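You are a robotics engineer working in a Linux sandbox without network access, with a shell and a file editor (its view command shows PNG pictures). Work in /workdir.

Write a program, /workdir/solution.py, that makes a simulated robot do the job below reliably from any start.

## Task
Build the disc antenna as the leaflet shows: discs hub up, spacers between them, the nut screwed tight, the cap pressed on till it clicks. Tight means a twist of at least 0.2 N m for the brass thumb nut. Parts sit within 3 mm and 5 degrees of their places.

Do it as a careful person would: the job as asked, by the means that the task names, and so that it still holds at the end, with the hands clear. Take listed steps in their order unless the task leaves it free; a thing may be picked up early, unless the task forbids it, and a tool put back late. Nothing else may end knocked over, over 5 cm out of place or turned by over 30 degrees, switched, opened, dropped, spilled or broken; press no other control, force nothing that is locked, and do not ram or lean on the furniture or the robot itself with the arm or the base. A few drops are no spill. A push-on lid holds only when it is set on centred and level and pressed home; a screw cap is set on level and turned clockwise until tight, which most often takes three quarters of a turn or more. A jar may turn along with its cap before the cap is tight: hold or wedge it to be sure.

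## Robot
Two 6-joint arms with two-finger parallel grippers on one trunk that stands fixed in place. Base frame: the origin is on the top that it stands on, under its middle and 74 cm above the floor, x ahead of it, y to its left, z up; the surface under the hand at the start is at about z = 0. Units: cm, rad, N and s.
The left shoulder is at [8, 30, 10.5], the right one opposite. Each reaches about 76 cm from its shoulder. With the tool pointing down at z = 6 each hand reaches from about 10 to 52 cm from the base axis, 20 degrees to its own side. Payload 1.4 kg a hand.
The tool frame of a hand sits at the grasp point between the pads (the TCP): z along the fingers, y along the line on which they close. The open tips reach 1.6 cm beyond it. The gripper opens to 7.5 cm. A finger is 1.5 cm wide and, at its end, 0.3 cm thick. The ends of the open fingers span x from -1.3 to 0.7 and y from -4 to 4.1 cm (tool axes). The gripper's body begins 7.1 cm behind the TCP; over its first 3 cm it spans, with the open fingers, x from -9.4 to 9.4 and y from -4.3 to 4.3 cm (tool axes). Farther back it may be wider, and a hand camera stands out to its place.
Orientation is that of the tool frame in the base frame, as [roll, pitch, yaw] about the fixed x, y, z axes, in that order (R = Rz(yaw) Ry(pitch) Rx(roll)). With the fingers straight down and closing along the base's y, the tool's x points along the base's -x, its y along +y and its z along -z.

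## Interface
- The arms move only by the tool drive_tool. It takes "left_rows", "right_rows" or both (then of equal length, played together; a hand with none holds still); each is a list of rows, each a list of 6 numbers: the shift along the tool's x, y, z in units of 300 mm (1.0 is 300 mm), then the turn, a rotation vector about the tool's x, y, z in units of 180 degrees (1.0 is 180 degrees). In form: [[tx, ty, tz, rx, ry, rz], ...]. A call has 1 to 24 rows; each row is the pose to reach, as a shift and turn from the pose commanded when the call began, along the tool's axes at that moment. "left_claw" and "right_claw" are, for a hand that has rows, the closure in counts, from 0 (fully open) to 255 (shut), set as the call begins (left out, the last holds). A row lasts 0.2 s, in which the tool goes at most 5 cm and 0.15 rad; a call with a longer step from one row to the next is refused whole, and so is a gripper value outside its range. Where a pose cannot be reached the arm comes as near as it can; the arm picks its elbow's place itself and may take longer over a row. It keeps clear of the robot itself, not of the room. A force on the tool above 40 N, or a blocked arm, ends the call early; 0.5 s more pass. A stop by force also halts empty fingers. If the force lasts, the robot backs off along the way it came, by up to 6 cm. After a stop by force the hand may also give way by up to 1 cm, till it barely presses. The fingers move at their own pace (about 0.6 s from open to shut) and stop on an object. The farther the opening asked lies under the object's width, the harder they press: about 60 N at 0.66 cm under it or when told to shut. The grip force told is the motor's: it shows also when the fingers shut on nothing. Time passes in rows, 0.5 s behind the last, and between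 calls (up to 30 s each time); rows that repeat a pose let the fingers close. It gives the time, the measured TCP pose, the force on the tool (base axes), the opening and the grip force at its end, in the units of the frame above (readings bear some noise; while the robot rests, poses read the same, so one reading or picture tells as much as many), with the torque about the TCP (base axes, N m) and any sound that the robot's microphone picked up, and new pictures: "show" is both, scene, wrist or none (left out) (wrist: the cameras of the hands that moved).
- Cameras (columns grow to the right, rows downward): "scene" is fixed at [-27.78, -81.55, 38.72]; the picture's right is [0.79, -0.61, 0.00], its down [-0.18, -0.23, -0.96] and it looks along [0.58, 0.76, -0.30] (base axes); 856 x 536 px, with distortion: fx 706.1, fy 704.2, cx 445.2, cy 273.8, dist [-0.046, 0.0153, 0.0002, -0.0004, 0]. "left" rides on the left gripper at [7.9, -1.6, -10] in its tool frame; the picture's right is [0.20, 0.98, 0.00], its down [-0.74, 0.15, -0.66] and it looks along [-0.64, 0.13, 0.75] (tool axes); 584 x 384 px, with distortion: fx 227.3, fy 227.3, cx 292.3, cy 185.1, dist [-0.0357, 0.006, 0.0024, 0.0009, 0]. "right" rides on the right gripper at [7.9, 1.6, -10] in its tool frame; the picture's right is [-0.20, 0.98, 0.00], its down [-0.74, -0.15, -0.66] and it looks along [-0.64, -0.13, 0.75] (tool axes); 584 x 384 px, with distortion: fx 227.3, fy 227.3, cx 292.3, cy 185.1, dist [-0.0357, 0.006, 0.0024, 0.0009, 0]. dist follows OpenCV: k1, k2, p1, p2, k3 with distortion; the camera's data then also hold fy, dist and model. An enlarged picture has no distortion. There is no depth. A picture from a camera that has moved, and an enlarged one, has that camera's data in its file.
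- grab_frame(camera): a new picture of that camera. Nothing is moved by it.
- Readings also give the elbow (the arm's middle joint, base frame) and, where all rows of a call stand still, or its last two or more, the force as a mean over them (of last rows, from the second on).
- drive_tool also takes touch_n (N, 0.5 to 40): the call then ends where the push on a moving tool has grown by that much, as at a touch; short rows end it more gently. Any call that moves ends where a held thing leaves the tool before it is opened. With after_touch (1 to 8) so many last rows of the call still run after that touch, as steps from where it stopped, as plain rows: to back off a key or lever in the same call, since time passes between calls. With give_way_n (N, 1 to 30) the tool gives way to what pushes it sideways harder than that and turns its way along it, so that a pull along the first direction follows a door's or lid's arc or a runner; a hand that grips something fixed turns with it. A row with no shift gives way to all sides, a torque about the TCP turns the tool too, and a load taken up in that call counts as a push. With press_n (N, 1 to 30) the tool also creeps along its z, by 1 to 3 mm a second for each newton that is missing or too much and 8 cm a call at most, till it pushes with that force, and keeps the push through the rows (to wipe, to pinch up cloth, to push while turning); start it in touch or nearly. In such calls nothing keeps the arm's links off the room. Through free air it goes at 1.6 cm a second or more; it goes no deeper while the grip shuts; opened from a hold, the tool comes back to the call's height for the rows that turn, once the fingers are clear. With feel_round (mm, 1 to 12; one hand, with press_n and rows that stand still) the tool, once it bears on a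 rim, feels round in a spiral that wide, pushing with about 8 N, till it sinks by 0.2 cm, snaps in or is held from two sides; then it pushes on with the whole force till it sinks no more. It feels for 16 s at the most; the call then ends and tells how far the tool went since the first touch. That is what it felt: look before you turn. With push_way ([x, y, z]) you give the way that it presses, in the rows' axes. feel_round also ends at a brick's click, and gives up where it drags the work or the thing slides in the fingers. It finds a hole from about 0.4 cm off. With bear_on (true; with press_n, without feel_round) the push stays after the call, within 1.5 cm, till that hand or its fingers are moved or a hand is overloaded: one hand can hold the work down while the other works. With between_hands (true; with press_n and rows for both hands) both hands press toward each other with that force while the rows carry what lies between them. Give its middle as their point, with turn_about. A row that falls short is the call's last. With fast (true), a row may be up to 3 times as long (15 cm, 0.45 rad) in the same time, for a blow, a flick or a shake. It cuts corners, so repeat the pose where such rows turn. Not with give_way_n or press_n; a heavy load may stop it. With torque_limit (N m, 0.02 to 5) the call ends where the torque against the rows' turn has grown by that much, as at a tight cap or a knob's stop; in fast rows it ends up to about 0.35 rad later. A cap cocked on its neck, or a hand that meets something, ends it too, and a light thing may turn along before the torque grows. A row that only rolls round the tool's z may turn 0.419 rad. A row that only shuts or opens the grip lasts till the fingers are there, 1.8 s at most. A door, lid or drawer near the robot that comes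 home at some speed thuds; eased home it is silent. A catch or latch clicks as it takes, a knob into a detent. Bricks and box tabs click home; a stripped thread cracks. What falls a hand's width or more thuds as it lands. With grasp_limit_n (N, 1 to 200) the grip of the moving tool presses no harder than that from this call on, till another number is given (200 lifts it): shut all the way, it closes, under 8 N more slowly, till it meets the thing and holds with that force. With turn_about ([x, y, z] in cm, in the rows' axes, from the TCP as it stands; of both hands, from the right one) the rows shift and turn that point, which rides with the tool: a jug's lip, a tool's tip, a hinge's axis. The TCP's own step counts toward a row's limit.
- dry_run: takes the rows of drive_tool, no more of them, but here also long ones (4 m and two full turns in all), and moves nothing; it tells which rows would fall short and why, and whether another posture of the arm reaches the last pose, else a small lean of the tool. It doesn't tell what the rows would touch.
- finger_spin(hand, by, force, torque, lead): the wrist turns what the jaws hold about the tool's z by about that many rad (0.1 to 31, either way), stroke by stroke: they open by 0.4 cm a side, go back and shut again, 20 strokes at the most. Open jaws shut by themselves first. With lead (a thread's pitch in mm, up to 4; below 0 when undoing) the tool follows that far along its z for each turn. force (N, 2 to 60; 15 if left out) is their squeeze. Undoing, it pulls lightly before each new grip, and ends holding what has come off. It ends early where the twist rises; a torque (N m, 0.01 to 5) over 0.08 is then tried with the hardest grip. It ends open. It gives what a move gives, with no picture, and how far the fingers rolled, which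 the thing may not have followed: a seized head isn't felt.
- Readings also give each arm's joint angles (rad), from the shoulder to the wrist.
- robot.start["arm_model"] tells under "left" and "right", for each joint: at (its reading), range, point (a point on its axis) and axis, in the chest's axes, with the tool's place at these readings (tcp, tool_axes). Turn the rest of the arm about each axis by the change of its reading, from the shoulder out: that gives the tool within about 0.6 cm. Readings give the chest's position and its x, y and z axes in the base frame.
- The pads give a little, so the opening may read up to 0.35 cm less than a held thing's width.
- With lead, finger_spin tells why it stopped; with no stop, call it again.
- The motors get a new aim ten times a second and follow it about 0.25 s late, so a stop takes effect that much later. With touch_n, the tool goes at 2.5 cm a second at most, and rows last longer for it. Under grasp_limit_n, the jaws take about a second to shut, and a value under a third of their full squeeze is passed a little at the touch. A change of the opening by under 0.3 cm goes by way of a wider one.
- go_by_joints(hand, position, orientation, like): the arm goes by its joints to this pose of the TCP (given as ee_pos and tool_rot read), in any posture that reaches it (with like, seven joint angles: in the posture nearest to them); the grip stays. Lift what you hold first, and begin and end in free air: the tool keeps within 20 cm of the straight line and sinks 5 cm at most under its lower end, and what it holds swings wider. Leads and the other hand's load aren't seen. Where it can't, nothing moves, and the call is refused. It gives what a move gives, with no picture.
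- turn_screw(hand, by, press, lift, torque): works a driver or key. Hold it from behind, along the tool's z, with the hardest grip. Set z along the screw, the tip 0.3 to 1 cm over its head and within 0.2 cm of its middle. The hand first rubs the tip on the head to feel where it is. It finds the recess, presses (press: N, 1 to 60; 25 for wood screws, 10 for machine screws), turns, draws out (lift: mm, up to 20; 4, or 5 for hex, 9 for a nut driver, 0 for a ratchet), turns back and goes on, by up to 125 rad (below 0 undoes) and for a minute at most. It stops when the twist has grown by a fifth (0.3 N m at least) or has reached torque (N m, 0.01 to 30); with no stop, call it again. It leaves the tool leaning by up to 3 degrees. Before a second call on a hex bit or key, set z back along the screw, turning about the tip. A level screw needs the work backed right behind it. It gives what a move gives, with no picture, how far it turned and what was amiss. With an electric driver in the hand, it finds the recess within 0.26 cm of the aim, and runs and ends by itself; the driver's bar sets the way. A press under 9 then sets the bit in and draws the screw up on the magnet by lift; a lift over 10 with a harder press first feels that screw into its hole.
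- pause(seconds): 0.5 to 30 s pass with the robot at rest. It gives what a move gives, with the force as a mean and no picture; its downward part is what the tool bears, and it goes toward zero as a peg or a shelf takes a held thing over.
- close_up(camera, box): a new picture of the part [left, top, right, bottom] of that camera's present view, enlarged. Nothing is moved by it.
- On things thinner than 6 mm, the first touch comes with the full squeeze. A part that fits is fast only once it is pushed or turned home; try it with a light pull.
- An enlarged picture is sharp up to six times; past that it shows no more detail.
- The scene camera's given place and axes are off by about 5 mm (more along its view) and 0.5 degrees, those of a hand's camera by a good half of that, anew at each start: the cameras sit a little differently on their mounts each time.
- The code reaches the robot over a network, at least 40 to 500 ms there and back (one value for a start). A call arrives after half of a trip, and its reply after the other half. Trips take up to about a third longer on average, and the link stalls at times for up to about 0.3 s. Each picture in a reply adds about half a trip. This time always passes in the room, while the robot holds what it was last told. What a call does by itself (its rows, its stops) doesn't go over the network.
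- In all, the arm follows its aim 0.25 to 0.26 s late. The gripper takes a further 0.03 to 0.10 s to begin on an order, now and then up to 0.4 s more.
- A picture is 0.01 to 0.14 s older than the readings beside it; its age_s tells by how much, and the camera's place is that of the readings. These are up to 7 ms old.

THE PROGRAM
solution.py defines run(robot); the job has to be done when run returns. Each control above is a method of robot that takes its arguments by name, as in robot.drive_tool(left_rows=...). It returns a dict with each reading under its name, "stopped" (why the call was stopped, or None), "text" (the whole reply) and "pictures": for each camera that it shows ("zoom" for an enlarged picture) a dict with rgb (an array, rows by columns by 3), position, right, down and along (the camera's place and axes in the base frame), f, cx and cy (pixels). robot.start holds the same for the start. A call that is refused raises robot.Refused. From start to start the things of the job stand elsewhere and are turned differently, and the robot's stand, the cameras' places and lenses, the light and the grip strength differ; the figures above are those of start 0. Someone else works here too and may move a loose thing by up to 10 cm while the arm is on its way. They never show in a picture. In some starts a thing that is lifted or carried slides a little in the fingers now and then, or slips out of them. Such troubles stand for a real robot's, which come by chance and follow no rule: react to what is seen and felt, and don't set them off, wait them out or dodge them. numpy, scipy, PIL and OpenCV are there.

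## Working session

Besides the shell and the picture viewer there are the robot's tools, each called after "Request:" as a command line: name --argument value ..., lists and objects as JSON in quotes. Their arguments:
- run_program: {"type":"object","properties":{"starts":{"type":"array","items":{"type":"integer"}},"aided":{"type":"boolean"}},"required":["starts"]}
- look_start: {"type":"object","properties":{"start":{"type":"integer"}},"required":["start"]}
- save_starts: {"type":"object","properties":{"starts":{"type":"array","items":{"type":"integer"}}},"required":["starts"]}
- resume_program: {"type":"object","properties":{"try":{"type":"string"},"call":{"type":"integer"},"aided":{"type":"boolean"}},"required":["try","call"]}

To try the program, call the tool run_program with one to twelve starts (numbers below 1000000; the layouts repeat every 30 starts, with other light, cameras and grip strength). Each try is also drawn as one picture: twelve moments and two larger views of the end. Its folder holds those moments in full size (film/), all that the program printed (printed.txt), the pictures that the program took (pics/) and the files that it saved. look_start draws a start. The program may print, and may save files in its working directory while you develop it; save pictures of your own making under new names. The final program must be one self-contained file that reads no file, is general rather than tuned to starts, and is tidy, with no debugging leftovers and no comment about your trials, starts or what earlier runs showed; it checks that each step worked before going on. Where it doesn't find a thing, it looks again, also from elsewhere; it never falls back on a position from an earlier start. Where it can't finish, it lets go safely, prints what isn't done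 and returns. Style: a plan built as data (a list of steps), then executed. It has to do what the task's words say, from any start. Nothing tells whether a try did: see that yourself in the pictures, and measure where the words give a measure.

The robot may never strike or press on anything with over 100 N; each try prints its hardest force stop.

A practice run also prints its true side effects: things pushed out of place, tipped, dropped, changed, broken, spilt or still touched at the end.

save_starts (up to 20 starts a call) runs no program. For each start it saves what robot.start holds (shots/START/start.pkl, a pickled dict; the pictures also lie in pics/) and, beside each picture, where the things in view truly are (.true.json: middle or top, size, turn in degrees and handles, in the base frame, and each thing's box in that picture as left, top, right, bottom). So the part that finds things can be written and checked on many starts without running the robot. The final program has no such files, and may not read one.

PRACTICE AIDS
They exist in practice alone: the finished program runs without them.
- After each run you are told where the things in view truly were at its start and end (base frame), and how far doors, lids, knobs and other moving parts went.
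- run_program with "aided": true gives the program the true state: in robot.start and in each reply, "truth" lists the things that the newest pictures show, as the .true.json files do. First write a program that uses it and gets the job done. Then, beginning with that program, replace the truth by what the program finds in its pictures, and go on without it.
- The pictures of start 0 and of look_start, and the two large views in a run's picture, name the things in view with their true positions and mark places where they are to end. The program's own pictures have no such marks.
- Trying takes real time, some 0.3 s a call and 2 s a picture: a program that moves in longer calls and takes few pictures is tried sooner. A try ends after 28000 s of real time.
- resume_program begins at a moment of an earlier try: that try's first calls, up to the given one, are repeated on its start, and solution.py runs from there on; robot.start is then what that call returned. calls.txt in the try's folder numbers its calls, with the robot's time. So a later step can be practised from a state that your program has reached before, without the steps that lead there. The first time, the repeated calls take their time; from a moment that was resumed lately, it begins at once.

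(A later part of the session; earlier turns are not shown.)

```bash
cd /workdir; cat src/c_arm.py
```

```text
# ---------------------------------------------------------------- the arms

class Trouble(Exception):
    """A step did not work out; the message says what was seen or felt."""


class Chain:
    """The kinematics of an arm's six joints. The elbow is kept from being stretched."""

    LEAST_BEND = 0.42

    def __init__(self, model, chest):
        self.used = [i for i, axis in enumerate(model["axis"]) if norm(axis) > 0.5]
        self.at, self.limits = np.array(model["at"])[self.used], np.array(model["range"])[self.used]
        self.limits[2, 0] = self.LEAST_BEND
        self.points = np.array(model["point"])[self.used] + chest
        self.axes = unit(np.array(model["axis"])[self.used])
        self.tool = pose_of(np.array(model["tcp"]) + chest, spin(rotvec(np.array(model["tool_axes"]).T)))

    def place(self, joints):
        """The axes of the joints, a point on each, and the tool's pose."""
        link, axes, points = np.eye(4), [], []
        for axis, point, turn in zip(self.axes, self.points, joints - self.at):
            axes.append(link[:3, :3] @ axis)
            points.append(carry(link, point))
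            link = link @ turn_about(point, spin(axis * turn))
        return np.array(axes), np.array(points), link @ self.tool

    def solve(self, pose, joints, spare=0.0):
        """The joint angles that come nearest to a pose, and whether they reach it."""
        weight, low, high = np.array([1, 1, 1, 20, 20, 20.0]), self.limits[:, 0] + spare, self.limits[:, 1] - spare
        for _ in range(40):
            axes, points, tool = self.place(joints)
            miss = gap_between(tool, pose) * weight
            slopes = np.hstack([np.cross(axes, tool[:3, 3] - points), axes]) * weight
            slopes[np.where(slopes @ miss < 0, joints <= low, joints >= high)] = 0
            step = np.linalg.solve(slopes @ slopes.T + (0.1 + miss @ miss) * np.eye(6), slopes @ miss)
            before, joints = joints, np.clip(joints + step, low, high)
            if norm(joints - before) < 1e-4:
                break
        return joints, norm(miss) < 0.05


class Arm:
    """An arm with its camera. Poses are those on the table, as far as the arm has learnt its own errors.

    One filter holds these errors, each in units of its likely size, and last the place of the rod.
    """

    PLAY = np.array([0.08, 0.15, 0.2, 0.62, 0.45, 0.5]) * DEG

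    def __init__(self, robot, side):
        self.robot, self.side, self.sign = robot, side, 1 if side == "left" else -1
        self.chain = Chain(robot.start["arm_model"][side], np.array(robot.start["chest position"]))
        self.root = self.chain.points[0] * [1, 1, 0]
        self.read(robot.start)
        self.order, self.aim, self.push, self.droop = self.reading, self.joints, np.zeros(6), np.zeros(6)
        count = len(self.error_modes(self.joints)[0]) + 2
        self.errors, self.doubt = np.zeros(count), np.eye(count)
        self.lens = robot.start["pictures"][side]
        self.mount = inverse(self.reading) @ self.camera_pose(self.lens)
        self.mount_shift = np.zeros(3)
        self.load = self.held = self.taken_from = None
        self.overreach = 0.03

    def read(self, reply):
        self.reply = reply
        self.reading = pose_of(reply[self.side + "_ee_pos"],
                               Rotation.from_euler("xyz", reply[self.side + "_tool_rot"]).as_matrix())
        self.joints = self.chain.solve(self.reading, np.array(reply[self.side + "_joint angles"])[self.chain.used])[0]
        self.width = reply[self.side + "_width"]

    # -------- learning its errors

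    def error_modes(self, joints):
        """What each error does: a turn, a point on that turn's axis, and a shift.

        The arm stands askew, its joints are offset and sag, the hand sits askew, and up at the rod all is a bit other.
        """
        axes, points, tool = self.chain.place(joints)
        tcp, nothing = tool[:3, 3], np.zeros(3)
        sags = (np.cross(tcp - points, -UP) * axes).sum(1) / 30 * [0, 0.5, 0.5, 0.5, 0, 0]
        raised = np.clip((tcp[2] - 9) / 5, 0, 1) * np.clip((tool[2, 2] + 0.98) / 0.06, 0, 1)
        turns = [(axis * size, self.root) for axis, size in zip(np.eye(3), (0.3, 0.5))]
        for axis, point, offset, sag in zip(axes, points, (0.4, 0.6, 0.8, 1.3, 1.6, 2.5), sags):
            turns += [(axis * offset, point), (axis * sag, point)]
        turns += [(axis * 0.3, tcp) for axis in (*tool[:3, :3].T, axes[3] * raised, np.cross(axes[3], UP) * raised)]
        shifts = [UP * 0.3, UP * 0.12 * raised, *tool[:3, :3].T * 0.15]
        return np.array([(turn * DEG, point, nothing) for turn, point in turns]
                        + [(nothing, nothing, shift) for shift in shifts]).swapaxes(0, 1)

    def correction(self, joints):
        """What takes a pose as it is read to the pose on the table."""
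        turns, points, shifts = self.error_modes(joints)
        total = pose_of(self.errors[:-2] @ shifts, np.eye(3))
        for turn, point in zip(turns * self.errors[:-2, None], points):
            if turn.any():
                total = total @ turn_about(point, spin(turn))
        return total

    @property
    def pose(self):
        return self.correction(self.joints) @ self.reading

    @property
    def rod(self):
        """Where this arm takes the rod's tip to be."""
        return np.r_[self.errors[-2:], ROD_TOP]

    def expect_rod(self, place):
        """Forget where the rod was; it is about here."""
        self.errors[-2:] = place[:2]
        self.doubt[-2:, :] = self.doubt[:, -2:] = 0
        self.doubt[-2:, -2:] = np.eye(2) * 3.0 ** 2

    def distrust(self):
        """Be ready to learn the errors anew."""
        self.doubt = (self.doubt + np.eye(len(self.errors))) / 2

    def allow_creep(self, distance):
        self.doubt[-2:, -2:] += np.eye(2) * distance ** 2

    def learn(self, fit, solid, level, axis_sd=0.0, on_rod=False, level_sd=0.0):
        """Learn from a thing that stands upright at a known level. Gives its fit anew, or None if it doesn't."""
        middle = fit.base + fit.axis * solid.middle
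        turns, points, shifts = self.error_modes(self.joints)
        rows = slice(0 if on_rod else 2, 5)
        slopes = np.vstack([np.c_[np.cross(turns, middle - points) + shifts, turns[:, :2]], -np.eye(5)[:2]]).T[rows]
        miss = np.r_[np.r_[self.rod[:2], level + solid.middle] - middle, np.cross(fit.axis, UP)[:2]][rows]
        blur = inverse(fit.certainty + np.diag([1, 1, 1, 1, 1, 1.0])) + np.diag([0, 0, level_sd, axis_sd, axis_sd, 0]) ** 2
        play = np.diag(np.repeat([0.05, 0.15 * DEG] if on_rod else [0.12, 0.35 * DEG], 3) ** 2)
        pull = np.linalg.solve(slopes @ self.doubt @ slopes.T + (blur + play)[rows, rows],
                               np.c_[miss, slopes @ self.doubt])
        note('      learn', miss * np.array([1, 1, 1, 57.3, 57.3])[rows], 'chi %.1f' % (miss @ pull[:, 0]))  # DEBUG
        if miss @ pull[:, 0] > 35:
            return None
        before = self.correction(self.joints)
        self.errors = self.errors + self.doubt @ slopes.T @ pull[:, 0]
        self.doubt = self.doubt - self.doubt @ slopes.T @ pull[:, 1:]
        motion = blur[:, rows] @ pull[:, 0]
        axis = spin(motion[3:]) @ fit.axis
        return Fit(middle + motion[:3] - axis * solid.middle, axis, fit.score).carried(
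            self.correction(self.joints) @ inverse(before))

    # -------- moving

    def joints_for(self, pose, near=None, spare=0.0):
        """The joint readings at a pose, and whether the arm reaches it with so much to spare."""
        if near is None:
            away = pose[:3, 3] - 15 * pose[:3, 2] - self.root
            near = np.array([np.arctan2(away[1], away[0]), 0.3, 1.4, 0.9, 1.57, 0.0])
        for _ in range(2):
            near, reached = self.chain.solve(inverse(self.correction(near)) @ pose, near, spare)
        return near, reached

    def send(self, orders, opening=None, **limits):
        """Command these poses in turn. Tells whether nothing stopped the arm."""
        if opening is not None:
            limits[self.side + "_claw"] = int(np.clip(round((7.5 - opening) * 34), 0, 255))
        for first in range(0, len(orders), 24):
            steps = [inverse(self.order) @ pose for pose in orders[first:first + 24]]
            rows = [np.r_[step[:3, 3] / 30, rotvec(step[:3, :3]) / np.pi].tolist() for step in steps]
            self.read(self.robot.drive_tool(**{self.side + "_rows": rows}, **limits))
            if self.reply["stopped"] or "out of reach" in self.reply["text"]:
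                self.order, self.aim, self.push = self.reading, self.joints, np.zeros(6)
                return False
            self.order = orders[first:first + 24][-1]
        return True

    def drive(self, path, free, **limits):
        """Go through joint angles, aiming beyond each joint's play. In free air, learn how the joints droop."""
        self.aim = self.joints if free else self.aim
        orders = [self.order]
        for joints in path:
            self.push = np.clip(self.push + (joints - self.aim) / (0.1 * DEG), -1, 1)
            self.aim = joints
            orders += line(orders[-1], self.chain.place(joints + self.PLAY * self.push + self.droop)[2], 4.8, 0.145)
        arrived = self.send(orders[1:] + orders[-1:], **limits)
        if arrived and free:
            self.droop = self.droop + np.clip(0.4 * (self.aim - self.joints), -0.5 * DEG, 0.5 * DEG)
        return arrived

    def move(self, *poses, step=2.0, free=True, **limits):
        """Go in straight lines."""
        path = [self.joints if free else self.aim]
        for pose in poses:
            start = self.correction(path[-1]) @ self.chain.place(path[-1])[2]
            for waypoint in line(start, pose, step, 0.11):
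                path.append(self.joints_for(waypoint, path[-1])[0])
        return self.drive(path[1:], free, **limits)

    def route(self, *poses):
        """Joint angles for a long way, on which the joints turn evenly."""
        path = [self.joints]
        for pose in poses:
            start, goal = path[-1], self.joints_for(pose)[0]
            tools = [self.chain.place(joints)[2] for joints in np.linspace(start, goal, 7)]
            count = 1.2 * sum(norm(gap_between(a, b).reshape(2, 3), axis=1) for a, b in zip(tools, tools[1:]))
            path += list(np.linspace(start, goal, int((count / [4.0, 0.12]).max()) + 2)[1:])
        return path[1:] + path[-1:]

    def grip(self, opening):
        return self.send([self.order] * 4, opening)

    def require(self, arrived):
        if not arrived:
            raise Trouble(f"the {self.side} arm did not get there: {self.reply['stopped'] or 'out of reach'}")

    def bearing(self, point):
        return np.arctan2(*(point - self.root)[1::-1])

    def azimuth(self, near=0.0):
        """The azimuth toward which the fingers lean, within half a turn of a given one."""
        return near + np.arctan2(*(self.pose[:3, 2] @ spin(UP * near))[1::-1])

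    def twist(self, point):
        """The torque on the hand about the upright through a point."""
        lever = (self.pose[:3, 3] - point) / 100
        return self.reply[self.side + "_wrist_torque"][2] + np.cross(lever, self.reply[self.side + "_force"])[2]

    def balls(self, joints, width):
        """Balls that cover the hand with what it holds, and balls that cover the forearm."""
        hand = [(x, side * (y + width / 2), z, radius) for x, y, z, radius in FINGER_BALLS for side in (1, -1)]
        hand += BODY_BALLS + [(x, -0.2 * self.sign * x, z, radius) for x, z, radius in CAMERA_BALLS]
        if self.load:
            ring = np.array([heading(a) for a in np.arange(8) * np.pi / 4]) @ upright_frame(self.held.axis).T
            hand += [(*point, 0.6) for point in self.held.base + ring * (self.load.solid.radius - 0.4)]
        _, points, tool = self.chain.place(joints)
        hand = np.vstack([np.c_[carry(tool, np.array(hand)[:, :3]), np.array(hand)[:, 3]], (*points[4], 5.0)])
        forearm = np.c_[np.linspace(points[2], points[3], 7), np.full(7, 4.0)]
        correction = self.correction(joints)
        return [np.c_[carry(correction, balls[:, :3]), balls[:, 3]] for balls in (hand, forearm)]

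    # -------- looking

    @staticmethod
    def camera_pose(picture):
        axes = np.array([picture["right"], picture["down"], picture["along"]], float).T
        return pose_of(picture["position"], spin(rotvec(axes)))

    def view(self, picture, tool):
        camera = shifted(tool @ self.mount, -tool[:3, :3] @ self.mount_shift)
        view = View(picture, camera[:3, 3], camera[:3, :3])
        view.tool = tool
        return view

    def placed(self, picture, fingers=True):
        view = self.view(picture, self.correction(self.joints) @ self.camera_pose(picture) @ inverse(self.mount))
        if fingers:
            view.block([carry(view.tool, body) for body in [RAIL] + FINGERS[0].bodies(self.width)
                        + FINGERS[1].bodies(self.width)])
        return view

    def look(self):
        return self.placed(self.robot.grab_frame(camera=self.side)["pictures"][self.side])

    def look_at(self, points, margin, fingers=True):
        """An enlarged picture of these points and so many cm around them."""
        wide = self.view(self.lens, self.pose)
        pixels = wide.project(points)
        border = margin * wide.scale(np.mean(points, 0))
        low, high = pixels.min(0) - border, pixels.max(0) + border
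        size = wide.size * np.clip(((high - low) / wide.size).max(), 1 / 6, 1)
        corner = np.clip((low + high - size) / 2, 0, wide.size - size)
        box = [int(round(v)) for v in (*corner, *(corner + size))]
        return self.placed(self.robot.close_up(camera=self.side, box=box)["pictures"]["zoom"], fingers)

    def find_own_fingers(self):
        """Measure where the camera sits against the open fingers. Tells whether both were seen well."""
        certainty, pull = np.eye(3) / 0.3 ** 2, np.zeros(3)
        for finger in FINGERS:
            pad = finger.pad(self.width)
            picture = self.look_at(carry(self.pose, [pad + [0, 0, 0.9]]), 0, fingers=False).picture
            fit = find_solid(self.view(picture, np.eye(4)), finger, pad, UP, 1.1, 1e-3)
            if fit.score < 0.7:
                return False
            certainty += fit.certainty[:3, :3]
            pull += fit.certainty[:3, :3] @ (fit.base - pad)
        self.mount_shift = self.mount_shift + np.linalg.solve(certainty, pull)
        return True
```

```bash
cd /workdir; sed -n 1,340p src/d_job.py
```

```text
# ---------------------------------------------------------------- the bench

class Bench:
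    """What stands where, how the hands get round it, and how they look at it."""

    LOOKOUTS = [(22, 30, 0.0), (34, 30, 0.0), (25, 30, -0.9), (24, 38, 0.6), (33, 24, -0.5), (33, 39, 0.4),
                (22, 30, -1.4)]
    PARKED = (22, 38, 0.5)

    def __init__(self, robot):
        self.arms = {side: Arm(robot, side) for side in ("left", "right")}
        self.stack = []
        self.attempt = 0
        self.foot_seen = self.foot_known = False
        self.rod_known = set()

    def other(self, arm):
        return self.arms["left" if arm.side == "right" else "right"]

    def seat(self):
        """The height of the top of what is on the rod."""
        return self.stack[-1][1] + self.stack[-1][0].solid.height if self.stack else COLLAR_TOP

    def antenna(self, arm):
        """The antenna as far as it is built and where it was last seen, as posts."""
        posts = [(7.0, FOOT_TOP), (0.4, ROD_TOP)]
        posts += [(max(cone[:2]), level + cone[3]) for kind, level in self.stack for cone in kind.solid.cones]
        return [(*arm.rod[:2], radius, top) for radius, top in posts] if self.foot_seen else []

    # -------- getting round

    def room_at(self, arm, joints, width, posts):
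        """How much room an arm has from the robot itself and from some posts."""
        hand, forearm = arm.balls(joints, width)
        whole, other = np.vstack([hand, forearm]), self.other(arm)
        bases = [(*each.root[:2], 6.0, 14.0) for each in (arm, other)]
        return min(room_beside(hand, bases), room_beside(whole, [(0, 0, 3.5, 80), *posts]),
                   room_between(whole, np.vstack(other.balls(other.joints, other.width))))

    def room(self, arm, pose, width, posts=()):
        """The room at a pose; negative where the arm can't be there."""
        joints, reached = arm.joints_for(pose, spare=0.04)
        return self.room_at(arm, joints, width, posts) if reached else -9.0

    def risen(self, arm, pose):
        """A pose above another, in which the whole hand is higher than the rod."""
        bearing = arm.bearing(pose[:3, 3])
        out = np.clip(norm((pose[:3, 3] - arm.root)[:2]), 25, 38)
        return pose_of(arm.root + heading(bearing) * out + UP * 24.5, leaning(bearing, 35 * DEG))

    def go(self, arm, *poses, opening=None):
        """Go a long way, over the top or round by the outside if the antenna is in between."""
        here, goal, posts = arm.pose, poses[0], self.antenna(arm) + [(0, 0, 200, FOOT_TOP)]
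        up, down, outside = self.risen(arm, here), self.risen(arm, goal), self.lookout(arm, self.PARKED)
        best = (-99.0, None)
        for via in ([], [up], [down], [up, down], [outside], [up, outside], [outside, down]):
            path = arm.route(*via, *poses)
            rooms = [self.room_at(arm, joints, max(arm.width, opening or 0), posts) for joints in [arm.joints] + path]
            best = max(best, (min(rooms) - min(rooms[0], rooms[-1], 3.0), path), key=lambda pair: pair[0])
            if best[0] > -0.5:
                break
        if via: note('  go via', len(via), 'room %.1f' % best[0])  # DEBUG
        if best[0] < -3.5:
            raise Trouble(f"the {arm.side} arm finds no free way")
        arm.require(arm.drive(best[1], True, opening=opening))

    def lookout(self, arm, place):
        x, y, azimuth = place
        return pose_of([x, y * arm.sign, 16.5], leaning(azimuth * arm.sign, 0.1))

    def park(self, arm):
        self.go(arm, self.lookout(arm, self.PARKED), opening=None if arm.load else 0.2)

    def withdraw(self, arm):
        """Rise clear of whatever the hand is at."""
        near = self.foot_seen and norm((arm.pose[:3, 3] - arm.rod)[:2]) < 10 and arm.pose[2, 3] > 11
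        rise = (ROD_TOP + 3.5 if near else 8.0) - arm.pose[2, 3]
        if rise > 0:
            arm.move(shifted(arm.pose, UP * rise))

    # -------- looking

    def surveys(self, arm, order):
        """Whole pictures from one lookout after the other."""
        for index in order:
            pose = self.lookout(arm, self.LOOKOUTS[index])
            if self.room(arm, pose, 0, self.antenna(arm)) > 2.5:
                self.go(arm, pose, opening=None if arm.load else 0.2)
                yield arm.look()

    def inspect(self, arm, kind, base, spread):
        """Look closely at a part that should stand about here. Gives where it does and the pegs by it, or None."""
        view = arm.look_at(np.vstack(kind.solid.bodies(base, UP)), 0.3 + spread)
        fit = find_solid(view, kind.solid, base, UP, spread + 0.3, 5 * DEG)
        overlay('inspect', view, [(kind.solid, fit)])  # DEBUG
        note('inspect', kind.name, 'score %.2f' % fit.score, fit.base - base, np.cross(UP, fit.axis)[:2] / DEG)  # DEBUG
        learnt = fit.score > 0.57 and arm.learn(fit, kind.solid, base[2], kind.axis_sd)
        if not learnt:
            return None
        return learnt.base, pegs_beside(view, kind.solid, fit.base) if kind.solid.radius < 2 and spread > 1 else []

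    def find_part(self, arm, kind):
        """Where a part stands, the level of its floor, and the things round it as posts measured from it; or None."""
        for view in self.surveys(arm, range(len(self.LOOKOUTS))):
            view.block([Solid([(radius, radius, top - 1.2, top)]).bodies(np.array([x, y, 0]), UP)[0]
                        for x, y, radius, top in self.antenna(arm)[2:]])
            sightings = Map(view, 1.0).sightings()
            for doubt, _, guess in [s for s in sightings if s[1] is kind and s[2][1] * arm.sign > -3][:3]:
                note('sighting', doubt, guess)  # DEBUG
                seen = self.inspect(arm, kind, guess, 1.5)
                if seen:
                    return seen[0], guess[2], seen[1] + [
                        (*(place - guess)[:2], max(cone[:2]), place[2] - guess[2] + cone[3])
                        for doubt, other, place in sightings for cone in other.solid.cones
                        if doubt < 1.4 and norm(place - guess) > kind.solid.radius + 0.6]
        return None

    def check_held(self, arm, spread, trust=0.0):
        """See how the part lies in the fingers. Gives how far it has slid.

        Its range shows poorly, so unless it has slid, that is changed only as far as it is trusted.
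        """
        kind, guess = arm.load, arm.held.carried(arm.pose)
        if arm.width < kind.width - 0.6:
            raise Trouble(f"the fingers are shut to {arm.width} cm: the {kind.name} is not between them")
        for spread, turn_sd in ((spread, min(5, 3 * DEG / kind.axis_sd) * DEG), (1.2, 15 * DEG)):
            view = arm.look_at(np.vstack(kind.solid.bodies(guess.base, guess.axis)), spread)
            fit = find_solid(view, kind.solid, guess.base, guess.axis, spread, turn_sd)
            overlay('held', view, [(kind.solid, fit)])  # DEBUG
            new = fit.carried(inverse(view.tool))  # DEBUG
            note('held score %.2f' % fit.score, new.base, new.base - arm.held.base, np.cross(arm.held.axis, new.axis) / DEG, arm.width)  # DEBUG
            if fit.score > 0.55:
                sight, moved = unit(guess.base - view.eye), fit.base - guess.base
                slid = norm(np.cross(sight, moved))
                if slid < (0.25 if trust else 0.1):
                    fit.base = fit.base - sight * (moved @ sight) * (1 - trust)
                arm.held = fit.carried(inverse(view.tool))
                return slid
        raise Trouble(f"the {kind.name} is not seen upright in the fingers")

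    def look_past_load(self, arm, points, margin):
        view = arm.look_at(points, margin)
        if arm.load:
            held = arm.held.carried(view.tool)
            view.block(arm.load.solid.bodies(held.base, held.axis), 6)
        return view

    def see_thread(self, arm, spread):
        """Find the rod's tip by the thread, after a wide look closely too. Gives it with its direction, or None."""
        fit = Fit(arm.rod, UP)
        for spread in [spread] + [0.8] * (spread > 2):
            tip = fit.base
            view = self.look_past_load(arm, [tip, tip - 3 * UP], 0.2 + 0.7 * spread)
            if self.stack:
                kind, level = self.stack[-1]
                view.block(kind.solid.bodies(tip - UP * (ROD_TOP - level), UP)[-1:], 0)
            fit = find_rod(view, tip, UP, spread)
            overlay('rod', view, [(ROD_END, fit or Fit(tip, UP))])  # DEBUG
            frame = spin(UP * arm.bearing(tip))  # DEBUG
            note('rod', fit and ('score %.1f' % fit.score, (fit.base - tip) @ frame, np.cross(UP, fit.axis) @ frame / DEG))  # DEBUG
            if not fit:
                return None
        return arm.learn(fit, ROD_END, ROD_TOP, on_rod=True)

    def see_on_rod(self, arm, kind, level, spread):
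        """Find a part that should sit on the rod at this level. Gives the rod's tip and direction, or None."""
        guess = at_level(arm.rod, level)
        view = self.look_past_load(arm, np.vstack(kind.solid.bodies(guess, UP)), 0.2 + 0.7 * spread)
        fit = find_solid(view, kind.solid, guess, UP, spread, 2 * DEG)
        overlay('onrod', view, [(kind.solid, fit)])  # DEBUG
        frame = spin(UP * arm.bearing(guess))  # DEBUG
        note('on rod', kind.name, 'score %.2f' % fit.score, (fit.base - guess) @ frame, np.cross(UP, fit.axis) @ frame / DEG)  # DEBUG
        fit = fit.score > 0.5 and arm.learn(fit, kind.solid, level, kind.axis_sd, on_rod=True, level_sd=0.05)
        return Fit(fit.base + fit.axis * (ROD_TOP - level), fit.axis) if fit else None

    def see_tip(self, arm, spread):
        """Find the rod's tip by the thread or, once that is partly covered, by the topmost part."""
        if self.seat() < ROD_TOP - 3.5:
            return self.see_thread(arm, spread)
        return self.see_on_rod(arm, *self.stack[-1], spread)

    def see_shaft(self, arm, rod):
        """Set the rod right sideways by what shows of it under the held part."""
        length = min(ROD_TOP - self.seat() - 0.4, 3.0 + 1.3 * max(arm.load.solid.radius - 1, 0))
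        shaft = Solid([(0.297, 0.297, -length, -0.35)], rims=False)
        view = self.look_past_load(arm, [rod.base - UP * length, rod.base - UP * max(length - 4, 0)], 0.3)
        side = nodding(view, rod.base, rod.axis)[3:]
        fit = max((fit_solid(view, shaft, rod.base + side * off, rod.axis, 0.1, 0.2 * DEG, 8)
                   for off in np.arange(-3, 4) * 0.12), key=lambda f: f.score)
        overlay('shaft', view, [(shaft, fit)])  # DEBUG
        note('shaft score %.2f' % fit.score, (fit.base - rod.base) @ side)  # DEBUG
        return Fit(rod.base + side * ((fit.base - rod.base) @ side), rod.axis) if fit.score > 0.65 else rod

    def see_nut(self, arm, spread):
        """Find the nut on the rod, and note its height over the disc under it. Gives where it is, or None."""
        (kind, under), (_, level) = self.stack[-2:]
        guess = at_level(arm.rod, level)
        view = arm.look_at(np.vstack(NUT.solid.bodies(guess, UP) + kind.solid.bodies(at_level(guess, under), UP)), 0.5)
        nut = find_solid(view, NUT.solid, guess, UP, spread, 2 * DEG)
        view.block(NUT.solid.bodies(nut.base, nut.axis), 4)
        below = max((fit_solid(view, kind.solid, nut.base - nut.axis * (kind.solid.height + gap), nut.axis,
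                               0.15, 0.5 * DEG, 8) for gap in np.arange(0, 0.9, 0.2)), key=lambda f: f.score)
        overlay('nut', view, [(NUT.solid, nut), (kind.solid, below)])  # DEBUG
        note('nut %.2f disc %.2f gap %.2f (%.2f)' % (nut.score, below.score, (nut.base - below.base) @ nut.axis - kind.solid.height, self.nut_gap()), nut.base - guess)  # DEBUG
        if min(nut.score, below.score) > 0.55:
            self.note_nut(np.clip(under + (nut.base - below.base) @ nut.axis - level, -0.12, 0.12) * 0.4)
        fit = nut.score > 0.55 and arm.learn(nut, NUT.solid, self.stack[-1][1], NUT.axis_sd, on_rod=True, level_sd=0.05)
        return fit.base if fit else None

    def nut_gap(self):
        (kind, under), (_, level) = self.stack[-2:]
        return level - under - kind.solid.height

    def note_nut(self, rise):
        self.stack[-1] = (NUT, self.stack[-1][1] + max(rise, -self.nut_gap()))

    # -------- finding the antenna

    def find_foot(self, arm):
        best = (0.5, None)
        for each in (arm, self.other(arm)):
            for view in self.surveys(each, (2, 0, 1, 6)):
                best = max(best, Map(view, FOOT_TOP - 0.3).foot(), key=lambda pair: pair[0])
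                note('foot', best)  # DEBUG
                if best[0] > 0.75:
                    break
            self.park(each)
            if best[0] > 0.75:
                break
        if best[1] is None:
            raise Trouble("the antenna's foot is not in sight")
        for each in self.arms.values():
            each.expect_rod(best[1])
        self.foot_seen = self.foot_known = True

    def lose_rod(self, arm):
        arm.distrust()
        self.foot_known, self.rod_known = False, set()
        raise Trouble(f"the {arm.side} camera does not see the rod where it was")

    def lean_at_rod(self, arm):
        for lean in np.arange(32, 52, 2) * DEG:
            if arm.joints_for(pose_of(arm.rod + UP * 3.5, leaning(arm.bearing(arm.rod), lean)), spare=0.1)[1]:
                return lean
        raise Trouble(f"the {arm.side} arm does not reach the rod")

    def aside(self, arm, pose, distance):
        """A pose swung about the arm's base, toward the arm's own side."""
        return turn_about(arm.root, spin(UP * arm.sign * distance / norm((arm.rod - arm.root)[:2]))) @ pose

    def over_rod(self, arm):
        azimuth = arm.bearing(arm.rod)
        return pose_of(arm.rod + UP * 3.5 - heading(azimuth), leaning(azimuth, self.lean_at_rod(arm)))

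    def meet_rod(self, arm):
        """Find the rod, unless this hand knows it: from the side, from straight behind and from low down."""
        if not self.foot_known:
            self.find_foot(self.other(arm) if arm.load or self.attempt % 2 else arm)
        if arm.side in self.rod_known:
            return
        wide = 7 + (arm.load.solid.radius if arm.load else 0)
        self.go(arm, self.risen(arm, arm.pose))
        for side, spread in ((wide, 3.5), (wide + 4, 3.5), (wide + 2, 6.0)):
            self.go(arm, self.aside(arm, self.over_rod(arm), side))
            if self.see_tip(arm, spread):
                break
        else:
            self.lose_rod(arm)
        seen = 0
        for side, height in ((0, 0), (wide, 0), (wide, -6)):
            if (side or not arm.load) and (seen or not height):
                arm.require(arm.move(self.aside(arm, shifted(self.over_rod(arm), UP * height), side)))
                seen += self.see_tip(arm, 1.2) is not None
        arm.require(arm.move(self.aside(arm, self.over_rod(arm), wide + 1)))
        if not seen:
            self.lose_rod(arm)
        self.rod_known.add(arm.side)


# ---------------------------------------------------------------- the job

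def gripping(kind, base, azimuth, lean):
    """The pose in which the fingers take an upright part."""
    axes = leaning(azimuth, lean)
    return pose_of(base + UP * kind.grip_level - 0.15 * heading(azimuth) - axes @ PAD_CORNER, axes)


def descend(arm, goal, heights, **limits):
    """Come down on a pose in stages. Tells whether nothing stopped the arm."""
    return all(arm.move(shifted(goal, UP * height), **limits) for height in heights)


class Job(Bench):
    """The steps. Each can be taken up again after a trouble."""

    SEARCH = [(0, 0), (-0.24, 0), (-0.05, 0.19), (-0.05, -0.19), (0.24, 0), (-0.48, 0), (-0.3, 0.19), (-0.3, -0.19),
              (0.2, 0.19), (0.2, -0.19), (0.48, 0)]
    TIGHT, TWIST_WANTED, TWIST_LIMIT, IDLE_TWIST, PITCH = 0.2, 0.28, 0.45, 0.15, 0.1
    NUT_START, CAP_DEPTH = 0.55, 1.0

    def __init__(self, robot):
        super().__init__(robot)
        self.brought_by = None
        self.clicked = False

    # -------- getting ready

    def learn_hand(self, arm, kind):
        if self.attempt:
            self.go(arm, self.lookout(arm, self.LOOKOUTS[self.attempt]), opening=7.5 - 0.8 * self.attempt)
        if not arm.find_own_fingers():
            raise Trouble(f"the {arm.side} camera does not make out its fingers")
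        seen = 0
        for view in self.surveys(arm, range(len(self.LOOKOUTS))):
            before = arm.pose
            for _, kind, base in sorted(Map(view, 1.0).sightings()[:6], key=lambda s: s[1].axis_sd)[:3]:
                guess = at_level(carry(arm.pose @ inverse(before), base), base[2])
                seen += self.inspect(arm, kind, guess, 1.5) is not None
            if seen >= 2:
                return self.park(arm)
        raise Trouble(f"the {arm.side} camera makes out no parts")

    def learn_rod(self, arm, kind):
        self.meet_rod(arm)
        self.park(arm)

    # -------- picking up

    def way_in(self, arm, kind, base, lean, around):
        """How awkward it is to take a part from each azimuth."""
        radial, posts, opening = arm.bearing(base), self.antenna(arm), kind.width + 1.2
        around = np.reshape(around, (-1, 4)) + [base[0], base[1], 0, base[2]]
        liked = (0, 50, -50, 85, -85)[self.attempt % 5]
        costs = {}
        for degrees in range(-100, 101, 10):
            pose = gripping(kind, base, radial + degrees * DEG, lean)
            joints = arm.joints_for(pose)[0]
            hand = np.vstack([arm.balls(joints, width)[0] for width in (kind.width, opening)])
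```

```bash
cd /workdir; sed -n 340,710p src/d_job.py; cat dev/hook.py
```

```text
            hand = np.vstack([arm.balls(joints, width)[0] for width in (kind.width, opening)])
            lacks = [2.0 - min(self.room(arm, shifted(pose, UP * height), opening, posts) for height in (0, 6)),
                     1.5 * (1.0 - room_beside(hand, around)), (np.abs(hand[:, 1]) + hand[:, 3]).max() - BENCH_HALF]
            costs[degrees] = (np.maximum(lacks, 0) ** 2).sum() + abs(degrees - liked) / 200
        return costs

    def pick_up(self, arm, kind, base, floor, around):
        def look_again(spread):
            seen = self.inspect(arm, kind, at_level(base, floor), spread)
            if not seen:
                raise Trouble(f"the {kind.name} is no longer seen where it was")
            return seen

        lean, opening, degrees = self.lean_at_rod(arm), kind.width + 1.2, None
        for _ in range(3):
            costs = self.way_in(arm, kind, base, lean, around)
            if degrees is not None and costs[degrees] < min(costs.values()) + 0.3:
                break
            degrees = min(costs, key=costs.get)
            note('azimuth', degrees, costs[degrees], 'lean', lean / DEG, np.array([p[:2] for p in around if p[2] < 0.3]).round(1).tolist())  # DEBUG
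            azimuth = arm.bearing(base) + degrees * DEG
            self.go(arm, shifted(gripping(kind, base, azimuth, lean), UP * 6), opening=opening)
            base, pegs = look_again(1.5)
            around = around + pegs
        above = kind.solid.height - kind.grip_level + 0.7
        arm.require(descend(arm, gripping(kind, base, azimuth, lean), [above + 1, above]))
        base, _ = look_again(0.4)
        goal = gripping(kind, base, azimuth, lean)
        arm.require(descend(arm, goal, [0.9, 0.4, 0]))
        note('down', gap_between(goal, arm.pose) * [1, 1, 1, 57, 57, 57])  # DEBUG
        if arm.pose[2, 3] > goal[2, 3] + 0.25:
            raise Trouble(f"the fingers do not get down beside the {kind.name}")
        held = Fit(base, UP).carried(inverse(arm.pose))
        shut = arm.grip(0)
        note('gripped', arm.width, arm.reply[arm.side + '_grasp_force'])  # DEBUG
        if not shut or not -0.45 < arm.width - kind.width < 0.1:
            raise Trouble(f"the fingers do not shut on the {kind.name}: they stand {arm.width} cm apart")
        arm.load, arm.held, arm.taken_from = kind, held, goal
        arm.require(arm.move(shifted(goal, UP * 1.5), step=0.5, free=False) and arm.move(shifted(goal, UP * 5)))
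        self.check_held(arm, 0.4, trust=0.7 if kind.solid.radius > 2 else 0.3)

    def fetch(self, arm, kind):
        """Get a part into this hand or, if it doesn't find one, into the other. Gives that hand."""
        hands = (arm, self.other(arm))
        for hand in hands:
            if hand.load is kind:
                return hand
        for hand in hands:
            found = self.find_part(hand, kind)
            if found and min(self.way_in(hand, kind, found[0], self.lean_at_rod(hand), []).values()) < 20:
                self.pick_up(hand, kind, *found)
                return hand
            self.park(hand)
        raise Trouble(f"no {kind.name} is in sight and in reach")

    def put_back(self, arm):
        """Set what a hand holds down where it came from."""
        self.go(arm, shifted(arm.taken_from, UP * 6))
        descend(arm, arm.taken_from, [2.0, 1.0, 0.4, 0.05], touch_n=15)
        self.release(arm)
        self.withdraw(arm)

    def release(self, arm):
        arm.grip(arm.load.width + 1.1)
        arm.load = arm.held = None

    # -------- threading

    def on_rod(self, arm, rod):
        """The pose in which the held part's underside is on the rod's tip, and in line with it."""
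        axes = leaning(arm.bearing(arm.rod), np.arctan2(-arm.held.axis[0], -arm.held.axis[2]))
        axes = swing(axes @ arm.held.axis, rod.axis) @ axes
        return pose_of(rod.base - axes @ arm.held.base, axes)

    def line_up(self, arm):
        """Bring the held part to just over the rod's tip. Gives the rod as last seen."""
        def beside(height):
            return self.aside(arm, shifted(self.on_rod(arm, Fit(arm.rod, UP)), UP * height), 6.7)

        self.meet_rod(arm)
        arm.allow_creep(0.1)
        self.go(arm, self.risen(arm, arm.pose), beside(1.6))
        self.check_held(arm, 0.4)
        if not self.see_tip(arm, 1.0) and not self.see_tip(arm, 2.5):
            self.lose_rod(arm)
        if self.room(arm, shifted(self.on_rod(arm, Fit(arm.rod, UP)), UP * 0.6), arm.width) < 0:
            raise Trouble(f"the {arm.load.name} lies so in the fingers that the arm can't hold it level over the rod")
        if self.seat() < ROD_TOP - 3.5:
            arm.require(arm.move(beside(-4.5)))
            self.see_tip(arm, 0.5)
            arm.require(arm.move(beside(1.8)))
        rod = Fit(arm.rod, UP)
        self.brought_by = arm
        arm.require(descend(arm, self.on_rod(arm, rod), [1.8, 1.3]))
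        if arm.load.solid.radius < 3:
            rod = self.see_tip(arm, 0.5) or rod
        arm.require(descend(arm, self.on_rod(arm, rod), [0.9, 0.55, 0.25]))
        self.check_held(arm, 0.3)
        if arm.load.solid.radius < 2:
            rod = self.see_tip(arm, 0.3) or rod
        return rod if self.seat() > ROD_TOP - 2 else self.see_shaft(arm, rod)

    def start_on_rod(self, arm):
        """Get the rod's tip into the held part, feeling round for it if need be. Gives the pose at the tip."""
        rod, turn = self.line_up(arm), spin(UP * arm.bearing(arm.rod))
        for index, (ahead, left) in enumerate(self.SEARCH):
            goal = shifted(self.on_rod(arm, rod), turn @ [ahead - arm.overreach, left, 0])
            arm.require(descend(arm, goal, [1.0, 0.6, 0.25] if index else [0.15]))
            descend(arm, goal, [-0.1, -0.4, -0.7], free=False, touch_n=20)
            off = gap_between(goal, arm.pose)[:3] @ turn
            note('enter', (ahead, left), (gap_between(goal, arm.pose).reshape(2, 3) @ turn).ravel() * [1, 1, 1, 57, 57, 57], arm.reply[arm.side + '_force'] @ turn, arm.overreach)  # DEBUG
            if off[2] < -0.4 and self.check_held(arm, 0.3) < 0.2:
                arm.overreach = np.clip(arm.overreach - 0.5 * (ahead + off[0]), -0.2, 0.3)
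                return goal
            note('MISSED')  # DEBUG
            arm.require(arm.move(shifted(arm.pose, UP * 1.2)))
            self.check_held(arm, 0.4)
        raise Trouble(f"the {arm.load.name} does not go over the rod's tip")

    def lower(self, arm, goal, depth):
        """Slide the held part so far down the rod."""
        descend(arm, goal, np.linspace(-0.7, -depth, int(depth / 1.5) + 2)[1:], free=False, touch_n=20)
        note('lowered', depth, goal[2, 3] - arm.pose[2, 3], arm.reply[arm.side + '_force'])  # DEBUG
        if goal[2, 3] - arm.pose[2, 3] < depth - 0.6 or arm.width < arm.load.width - 0.6:
            raise Trouble(f"the {arm.load.name} does not slide down the rod with the hand")

    def back_off(self, arm):
        """Take the open fingers back from the rod."""
        back = -heading(arm.azimuth())
        away = shifted(arm.pose, UP + back)
        arm.require(arm.move(away, shifted(away, UP * 1.5 + back * 4)))

    def is_seated(self, arm, kind, level):
        """Whether a part sits on the rod at this level, as seen from where the hand is or from two other places."""
        arm.allow_creep(0.1)
        for side in (None, 6, 11):
            if side:
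                self.go(arm, self.aside(arm, shifted(self.over_rod(arm), -UP * (side - 6)), side))
            if self.see_on_rod(arm, kind, level, 0.8):
                self.stack.append((kind, level))
                return True
        return False

    def leave_on_rod(self, arm, level):
        """Let go of the held part, and see that it comes to its place."""
        kind = arm.load
        self.release(arm)
        self.back_off(arm)
        if not self.is_seated(arm, kind, level):
            raise Trouble(f"the {kind.name} is not seen in its place on the rod")
        self.park(arm)

    def slid_on(self, kind, level):
        """Whether a part that left the fingers over the rod has found its place."""
        arm, self.brought_by = self.brought_by, None
        if not arm or arm.load or not self.foot_known:
            return False
        seated = self.is_seated(arm, kind, level)
        self.park(arm)
        return seated

    def put_on(self, arm, kind):
        level = self.seat() + (self.NUT_START if kind is NUT else 0)
        if self.slid_on(kind, level):
            return
        arm = self.fetch(arm, kind)
        self.lower(arm, self.start_on_rod(arm), min(ROD_TOP - level - (0 if kind is NUT else 0.15), 6.5))
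        self.leave_on_rod(arm, level)

    # -------- the nut and the cap

    @staticmethod
    def at_top(kind, base, azimuth, lean):
        """The pose in which the fingers take the topmost part on the rod."""
        return shifted(gripping(kind, base, azimuth, lean), -0.15 * UP - 0.2 * heading(azimuth))

    def reach_for_top(self, arm, azimuth, lean):
        """Put the open fingers round the topmost part on the rod."""
        kind, level = self.stack[-1]
        above = shifted(self.at_top(kind, at_level(arm.rod, level), azimuth, lean), UP * 3.0)
        self.go(arm, self.risen(arm, arm.pose), self.aside(arm, above, 5), above, opening=kind.width + 1.2)
        arm.allow_creep(0.2)
        if not self.see_tip(arm, 0.9):
            self.lose_rod(arm)
        arm.require(descend(arm, self.at_top(kind, at_level(arm.rod, level), azimuth, lean), [1.5, 0]))

    def best_stroke(self, arm):
        """How good it is, the azimuths through which a hand can turn the nut clockwise, and the lean for that."""
        def easy(pose):
            return arm.joints_for(pose)[0][2] > 0.72 and self.room(arm, pose, NUT.width + 1.2) > 1.5

        base, strokes = at_level(arm.rod, self.stack[-1][1]), [(-99, [], 0.0)]
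        azimuths = arm.bearing(base) + np.arange(9, -10, -1) * 5 * DEG
        for lean in np.array([34, 38, 42, 46]) * DEG:
            runs, count = ndimage.label([easy(self.at_top(NUT, base, azimuth, lean)) for azimuth in azimuths])
            strokes += [((runs == run).sum() - lean / DEG / 2, azimuths[runs == run], lean)
                        for run in range(1, count + 1) if (runs == run).sum() >= 5]
        return max(strokes, key=lambda stroke: stroke[0])

    def stroke(self, arm, azimuths, lean):
        """Turn back with open fingers, take the nut and turn it. Yields the twist after each quarter of the way."""
        def poses(base, azimuths):
            return [self.at_top(NUT, base, azimuth, lean) for azimuth in azimuths]

        arm.require(arm.move(*poses(at_level(arm.rod, self.stack[-1][1]),
                                    np.linspace(arm.azimuth(azimuths[0]), azimuths[0], len(azimuths))[1:])))
        arm.allow_creep(0.15)
        base = self.see_nut(arm, 0.5)
        base = self.see_nut(arm, 1.0) if base is None else base
        if base is None:
            raise Trouble("the nut is not seen between the fingers")
        arm.require(arm.move(*poses(base, azimuths[:1])))
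        if not arm.grip(0) or arm.width < NUT.width - 0.5:
            raise Trouble(f"the fingers do not shut on the nut: they stand {arm.width} cm apart")
        for piece in np.array_split(azimuths[1:], 4):
            free = arm.move(*poses(base - UP * 0.03, piece), free=False, torque_limit=self.TWIST_LIMIT)
            if not free and "torque" in str(arm.reply["stopped"]):
                yield None
                return
            arm.require(free)
            self.note_nut(-self.PITCH * len(piece) * 5 / 360)
            yield arm.twist(base)

    def tighten(self, arm, kind):
        arm = max((arm, self.other(arm)), key=lambda each: self.best_stroke(each)[0] + 2 * (each is arm))
        self.meet_rod(arm)
        _, azimuths, lean = self.best_stroke(arm)
        note('stroke', arm.side, len(azimuths), lean / DEG)  # DEBUG
        if not len(azimuths):
            raise Trouble("neither hand has room to turn the nut")
        self.reach_for_top(arm, azimuths.mean(), lean)
        idle, felt, most = [[] for _ in range(4)], 0.0, 0.0
        for _ in range(int(3600 * DEG / np.ptp(azimuths))):
            for readings, twist in zip(idle, self.stroke(arm, azimuths, lean)):
                before = felt
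                felt = self.TWIST_LIMIT if twist is None else twist - np.median(readings or [self.IDLE_TWIST])
                note('twist', twist, felt, 'gap', self.nut_gap(), arm.width)  # DEBUG
                if self.nut_gap() < 0.1:
                    most = max(most, min(before, felt))
                elif twist is not None:
                    readings.append(twist)
                if most >= self.TWIST_WANTED:
                    break
            arm.grip(NUT.width + 1.2)
            if most >= self.TWIST_WANTED:
                break
        arm.require(arm.move(*[self.at_top(NUT, at_level(arm.rod, self.stack[-1][1]), azimuth, lean)
                               for azimuth in np.linspace(arm.azimuth(azimuths[0]), azimuths.mean(), 10)]))
        self.back_off(arm)
        self.park(arm)
        if most < self.TIGHT + 0.05:
            raise Trouble(f"the nut stands {self.nut_gap():.2f} cm over the disc and took {most:.2f} N m at most")

    def press_home(self, arm, start):
        """Push down from a pose bit by bit till it clicks, and ease off again."""
        for depth in np.arange(0, 2.0, 0.3):
            free = arm.move(shifted(start, -UP * depth), free=False)
            note('press', depth, start[2, 3] - arm.pose[2, 3], arm.reply[arm.side + '_force'], arm.width)  # DEBUG
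            self.clicked = any(sound in str(arm.reply.get("heard")) for sound in ("snap", "click"))
            if self.clicked or not free:
                break
        arm.move(shifted(arm.pose, UP * 0.05), free=False)

    def press_on(self, arm, kind):
        level = ROD_TOP - self.CAP_DEPTH
        if self.stack[-1][0] is not kind and not self.slid_on(kind, level):
            arm = self.fetch(arm, kind)
            self.press_home(arm, shifted(self.start_on_rod(arm), -UP * self.CAP_DEPTH))
            self.leave_on_rod(arm, level)
        if not self.clicked:
            arm = min(self.arms.values(), key=lambda each: norm(each.rod - each.root))
            self.meet_rod(arm)
            self.reach_for_top(arm, arm.bearing(arm.rod), self.lean_at_rod(arm))
            arm.require(arm.grip(0))
            self.press_home(arm, arm.pose)
            arm.grip(kind.width + 1.2)
            self.back_off(arm)
            self.park(arm)
        if not self.clicked:
            raise Trouble(f"the {kind.name} has not clicked")

    # -------- after a trouble

    def regroup(self):
        """Get both hands clear. What they hold askew, or have failed with twice, is put back."""
        for arm in self.arms.values():
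            if arm.load and arm.width < arm.load.width - 0.6:
                arm.load = arm.held = None
            if not arm.load and arm.width > 0.6:
                arm.grip(min(arm.width + 1.0, 7.5))
            self.withdraw(arm)
        for arm in self.arms.values():
            self.park(arm)
        for arm in self.arms.values():
            if arm.load and (self.attempt % 2 == 0 or not self.is_held(arm)):
                self.put_back(arm)
                self.park(arm)

    def is_held(self, arm):
        try:
            self.check_held(arm, 0.6)
        except Trouble:
            return False
        return True

    def let_go(self):
        for arm in self.arms.values():
            if arm.load:
                self.put_back(arm)
                self.park(arm)


# ---------------------------------------------------------------- the plan

ATTEMPTS = 6
PLAN = [
    ("learn the left hand's errors", Job.learn_hand, "left", None),
    ("learn the right hand's errors", Job.learn_hand, "right", None),
    ("find the rod with the left hand", Job.learn_rod, "left", None),
    ("find the rod with the right hand", Job.learn_rod, "right", None),
    ("put on the large silver disc", Job.put_on, "left", LARGE_DISC),
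    ("put on the first white spacer", Job.put_on, "right", WHITE_SPACER),
    ("put on the copper disc", Job.put_on, "left", COPPER_DISC),
    ("put on the second white spacer", Job.put_on, "right", WHITE_SPACER),
    ("put on the gold disc", Job.put_on, "left", GOLD_DISC),
    ("put on the first black spacer", Job.put_on, "right", BLACK_SPACER),
    ("put on the first small silver disc", Job.put_on, "left", SMALL_DISC),
    ("put on the second black spacer", Job.put_on, "right", BLACK_SPACER),
    ("put on the second small silver disc", Job.put_on, "left", SMALL_DISC),
    ("put on the third black spacer", Job.put_on, "right", BLACK_SPACER),
    ("put on the third small silver disc", Job.put_on, "right", SMALL_DISC),
    ("put on the nut", Job.put_on, "right", NUT),
    ("screw the nut tight", Job.tighten, "right", NUT),
    ("press on the cap till it clicks", Job.press_on, "right", CAP),
]


def carry_out(job, step, troubles):
    """Do a step, trying anew after each trouble. Tells whether it is done."""
    text, action, side, kind = step
    job.brought_by = None
    for job.attempt in range(ATTEMPTS):
        try:
            if job.attempt:
                job.regroup()
            action(job, job.arms[side], kind)
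            return True
        except troubles as trouble:
            print(f"{text}: {trouble}")
    return False


def run(robot):
    job, troubles = Job(robot), (Trouble, robot.Refused)
    for index, step in enumerate(PLAN):
        if not carry_out(job, step, troubles):
            try:
                job.regroup()
                job.let_go()
            except troubles as trouble:
                print(f"while letting go: {trouble}")
            print("Not done: " + "; ".join(text for text, *_ in PLAN[index:]) + ".")
            return
    print("The antenna is built.")

# ======== development only ========
import pickle, time, os
np.set_printoptions(precision=2, suppress=True, linewidth=220)
LOG = []; NOTES = open('notes.txt', 'w'); SPY = None
def note(*a):
    print('#%d' % SPY.n, *[('%.2f' % x if isinstance(x, (float, np.floating)) else x) for x in a], file=NOTES, flush=True)
_print = print
def print(*a, **k):
    if 'file' not in k: _print('#%d' % SPY.n, *a, file=NOTES, flush=True); _print('#%d' % SPY.n, *[str(x)[:150] for x in a])
    else: _print(*a, **k)
class Spy:
    def __init__(s, robot): s.robot = robot; s.start = robot.start; s.Refused = robot.Refused; s.n = 0
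    def __getattr__(s, name):
        f = getattr(s.robot, name)
        def call(**kw):
            r = f(**kw); s.n += 1
            for p in (r.get('pictures') or {}).values(): p['call'] = s.n
            LOG.append(dict(n=s.n, name=name, kw=kw, r={k: v for k, v in r.items() if k != 'pictures'}))
            extra = [l for l in r['text'].split('\n') if name in ('drive_tool', 'pause') and not l.startswith(('t:', 'left_', 'right_', 'chest', 'left joints', 'right joints', 'stops so far'))]
            extra = [l.split(';')[0][:150].replace('hand out of reach, approached as far as the arm can', 'OOR') for l in extra]
            if extra: note('!!', extra)
            return r
        return call
def save(): pickle.dump(LOG, open('log.pkl', 'wb'))
def overlay(name, v, items):
    im = v.picture['rgb'][..., ::-1].copy()
    for solid, fit in items:
        P = solid.edges(fit.base, fit.axis, v.eye, 8 / v.scale(fit.base))[0]
        px = v.project(P); ok = v.clear(px)
        for (x, y), o in zip(px, ok):
            if abs(x) < 1e4 and abs(y) < 1e4: cv2.circle(im, (int(x * 16), int(y * 16)), 12, (255, 0, 255) if o else (0, 255, 255), -1, cv2.LINE_AA, 4)
    pic = dict(v.picture); pic['rgb'] = cv2.imencode('.png', pic['rgb'])[1]
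    pickle.dump(dict(picture=pic, eye=v.eye, axes=v.axes, blocked=np.packbits(v.blocked > 0), tool=v.tool, fits=[(f.base, f.axis, f.score) for _, f in items]), open('o%04d_%s.pkl' % (v.picture.get('call', 0), name), 'wb'))
    cv2.imwrite('o%04d_%s.jpg' % (v.picture.get('call', 0), name), im)
def freeze(v):
    if isinstance(v, Fit): return ('Fit', v.__dict__)
    if isinstance(v, Kind): return ('Kind', KINDS.index(v))
    if isinstance(v, Arm): return ('Arm', v.side)
    if isinstance(v, (list, tuple)): return (type(v).__name__, [freeze(x) for x in v])
    return ('', v)
def thaw(t, J):
    k, v = t
    return Fit(**v) if k == 'Fit' else KINDS[v] if k == 'Kind' else J.arms[v] if k == 'Arm' else [thaw(x, J) for x in v] if k == 'list' else tuple(thaw(x, J) for x in v) if k == 'tuple' else v
def checkpoint(J, index):
    for a in J.arms.values(): a.lens = {k: (v if k != 'rgb' else np.zeros_like(v)) for k, v in a.lens.items()}
    st = dict(n=SPY.n, index=index, start={k: v for k, v in SPY.start.items() if k != 'pictures'}, job={k: freeze(v) for k, v in J.__dict__.items() if k != 'arms'},
              arms={s: {k: freeze(v) for k, v in a.__dict__.items() if k not in ('robot', 'chain')} for s, a in J.arms.items()})
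    import gzip; pickle.dump(st, gzip.open('cp%04d.gz' % SPY.n, 'wb'))
def restore(robot, path):
    import gzip; st = pickle.load(gzip.open(path, 'rb')); robot.start = dict(st['start'], pictures={s: st['arms'][s]['lens'][1] for s in st['arms']}); robot.n = st['n']
    J = Job(robot); J.__dict__.update({k: thaw(v, J) for k, v in st['job'].items()})
    for s, a in J.arms.items(): a.__dict__.update({k: thaw(v, J) for k, v in st['arms'][s].items()})
    return J, st['index']
_run, _carry_out, _regroup = run, carry_out, Job.regroup
def carry_out(job, step, troubles):
    job.index = [p[0] for p in PLAN].index(step[0])
    note('=====', step[0], 'real %.0f' % (time.time() - T0), 'cpu %.0f' % time.process_time()); checkpoint(job, job.index)
    return _carry_out(job, step, troubles)
def regroup(self): checkpoint(self, self.index); _regroup(self)
Job.regroup = regroup
RESUME = None
def run(robot):
    global SPY, T0, Job
    SPY = Spy(robot); T0 = time.time()
    try:
        if 'main' in globals(): return main(SPY)
        if RESUME:
            J, index = restore(SPY, RESUME); keep = J.brought_by
            if J.attempt or keep or any(a.load for a in J.arms.values()):
                J.attempt += 1
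            for step in PLAN[index:]:
                if not carry_out(J, step, (Trouble, robot.Refused)): print('FAILED', step[0]); return
            print('built')
        else: _run(SPY)
    finally: save()
```

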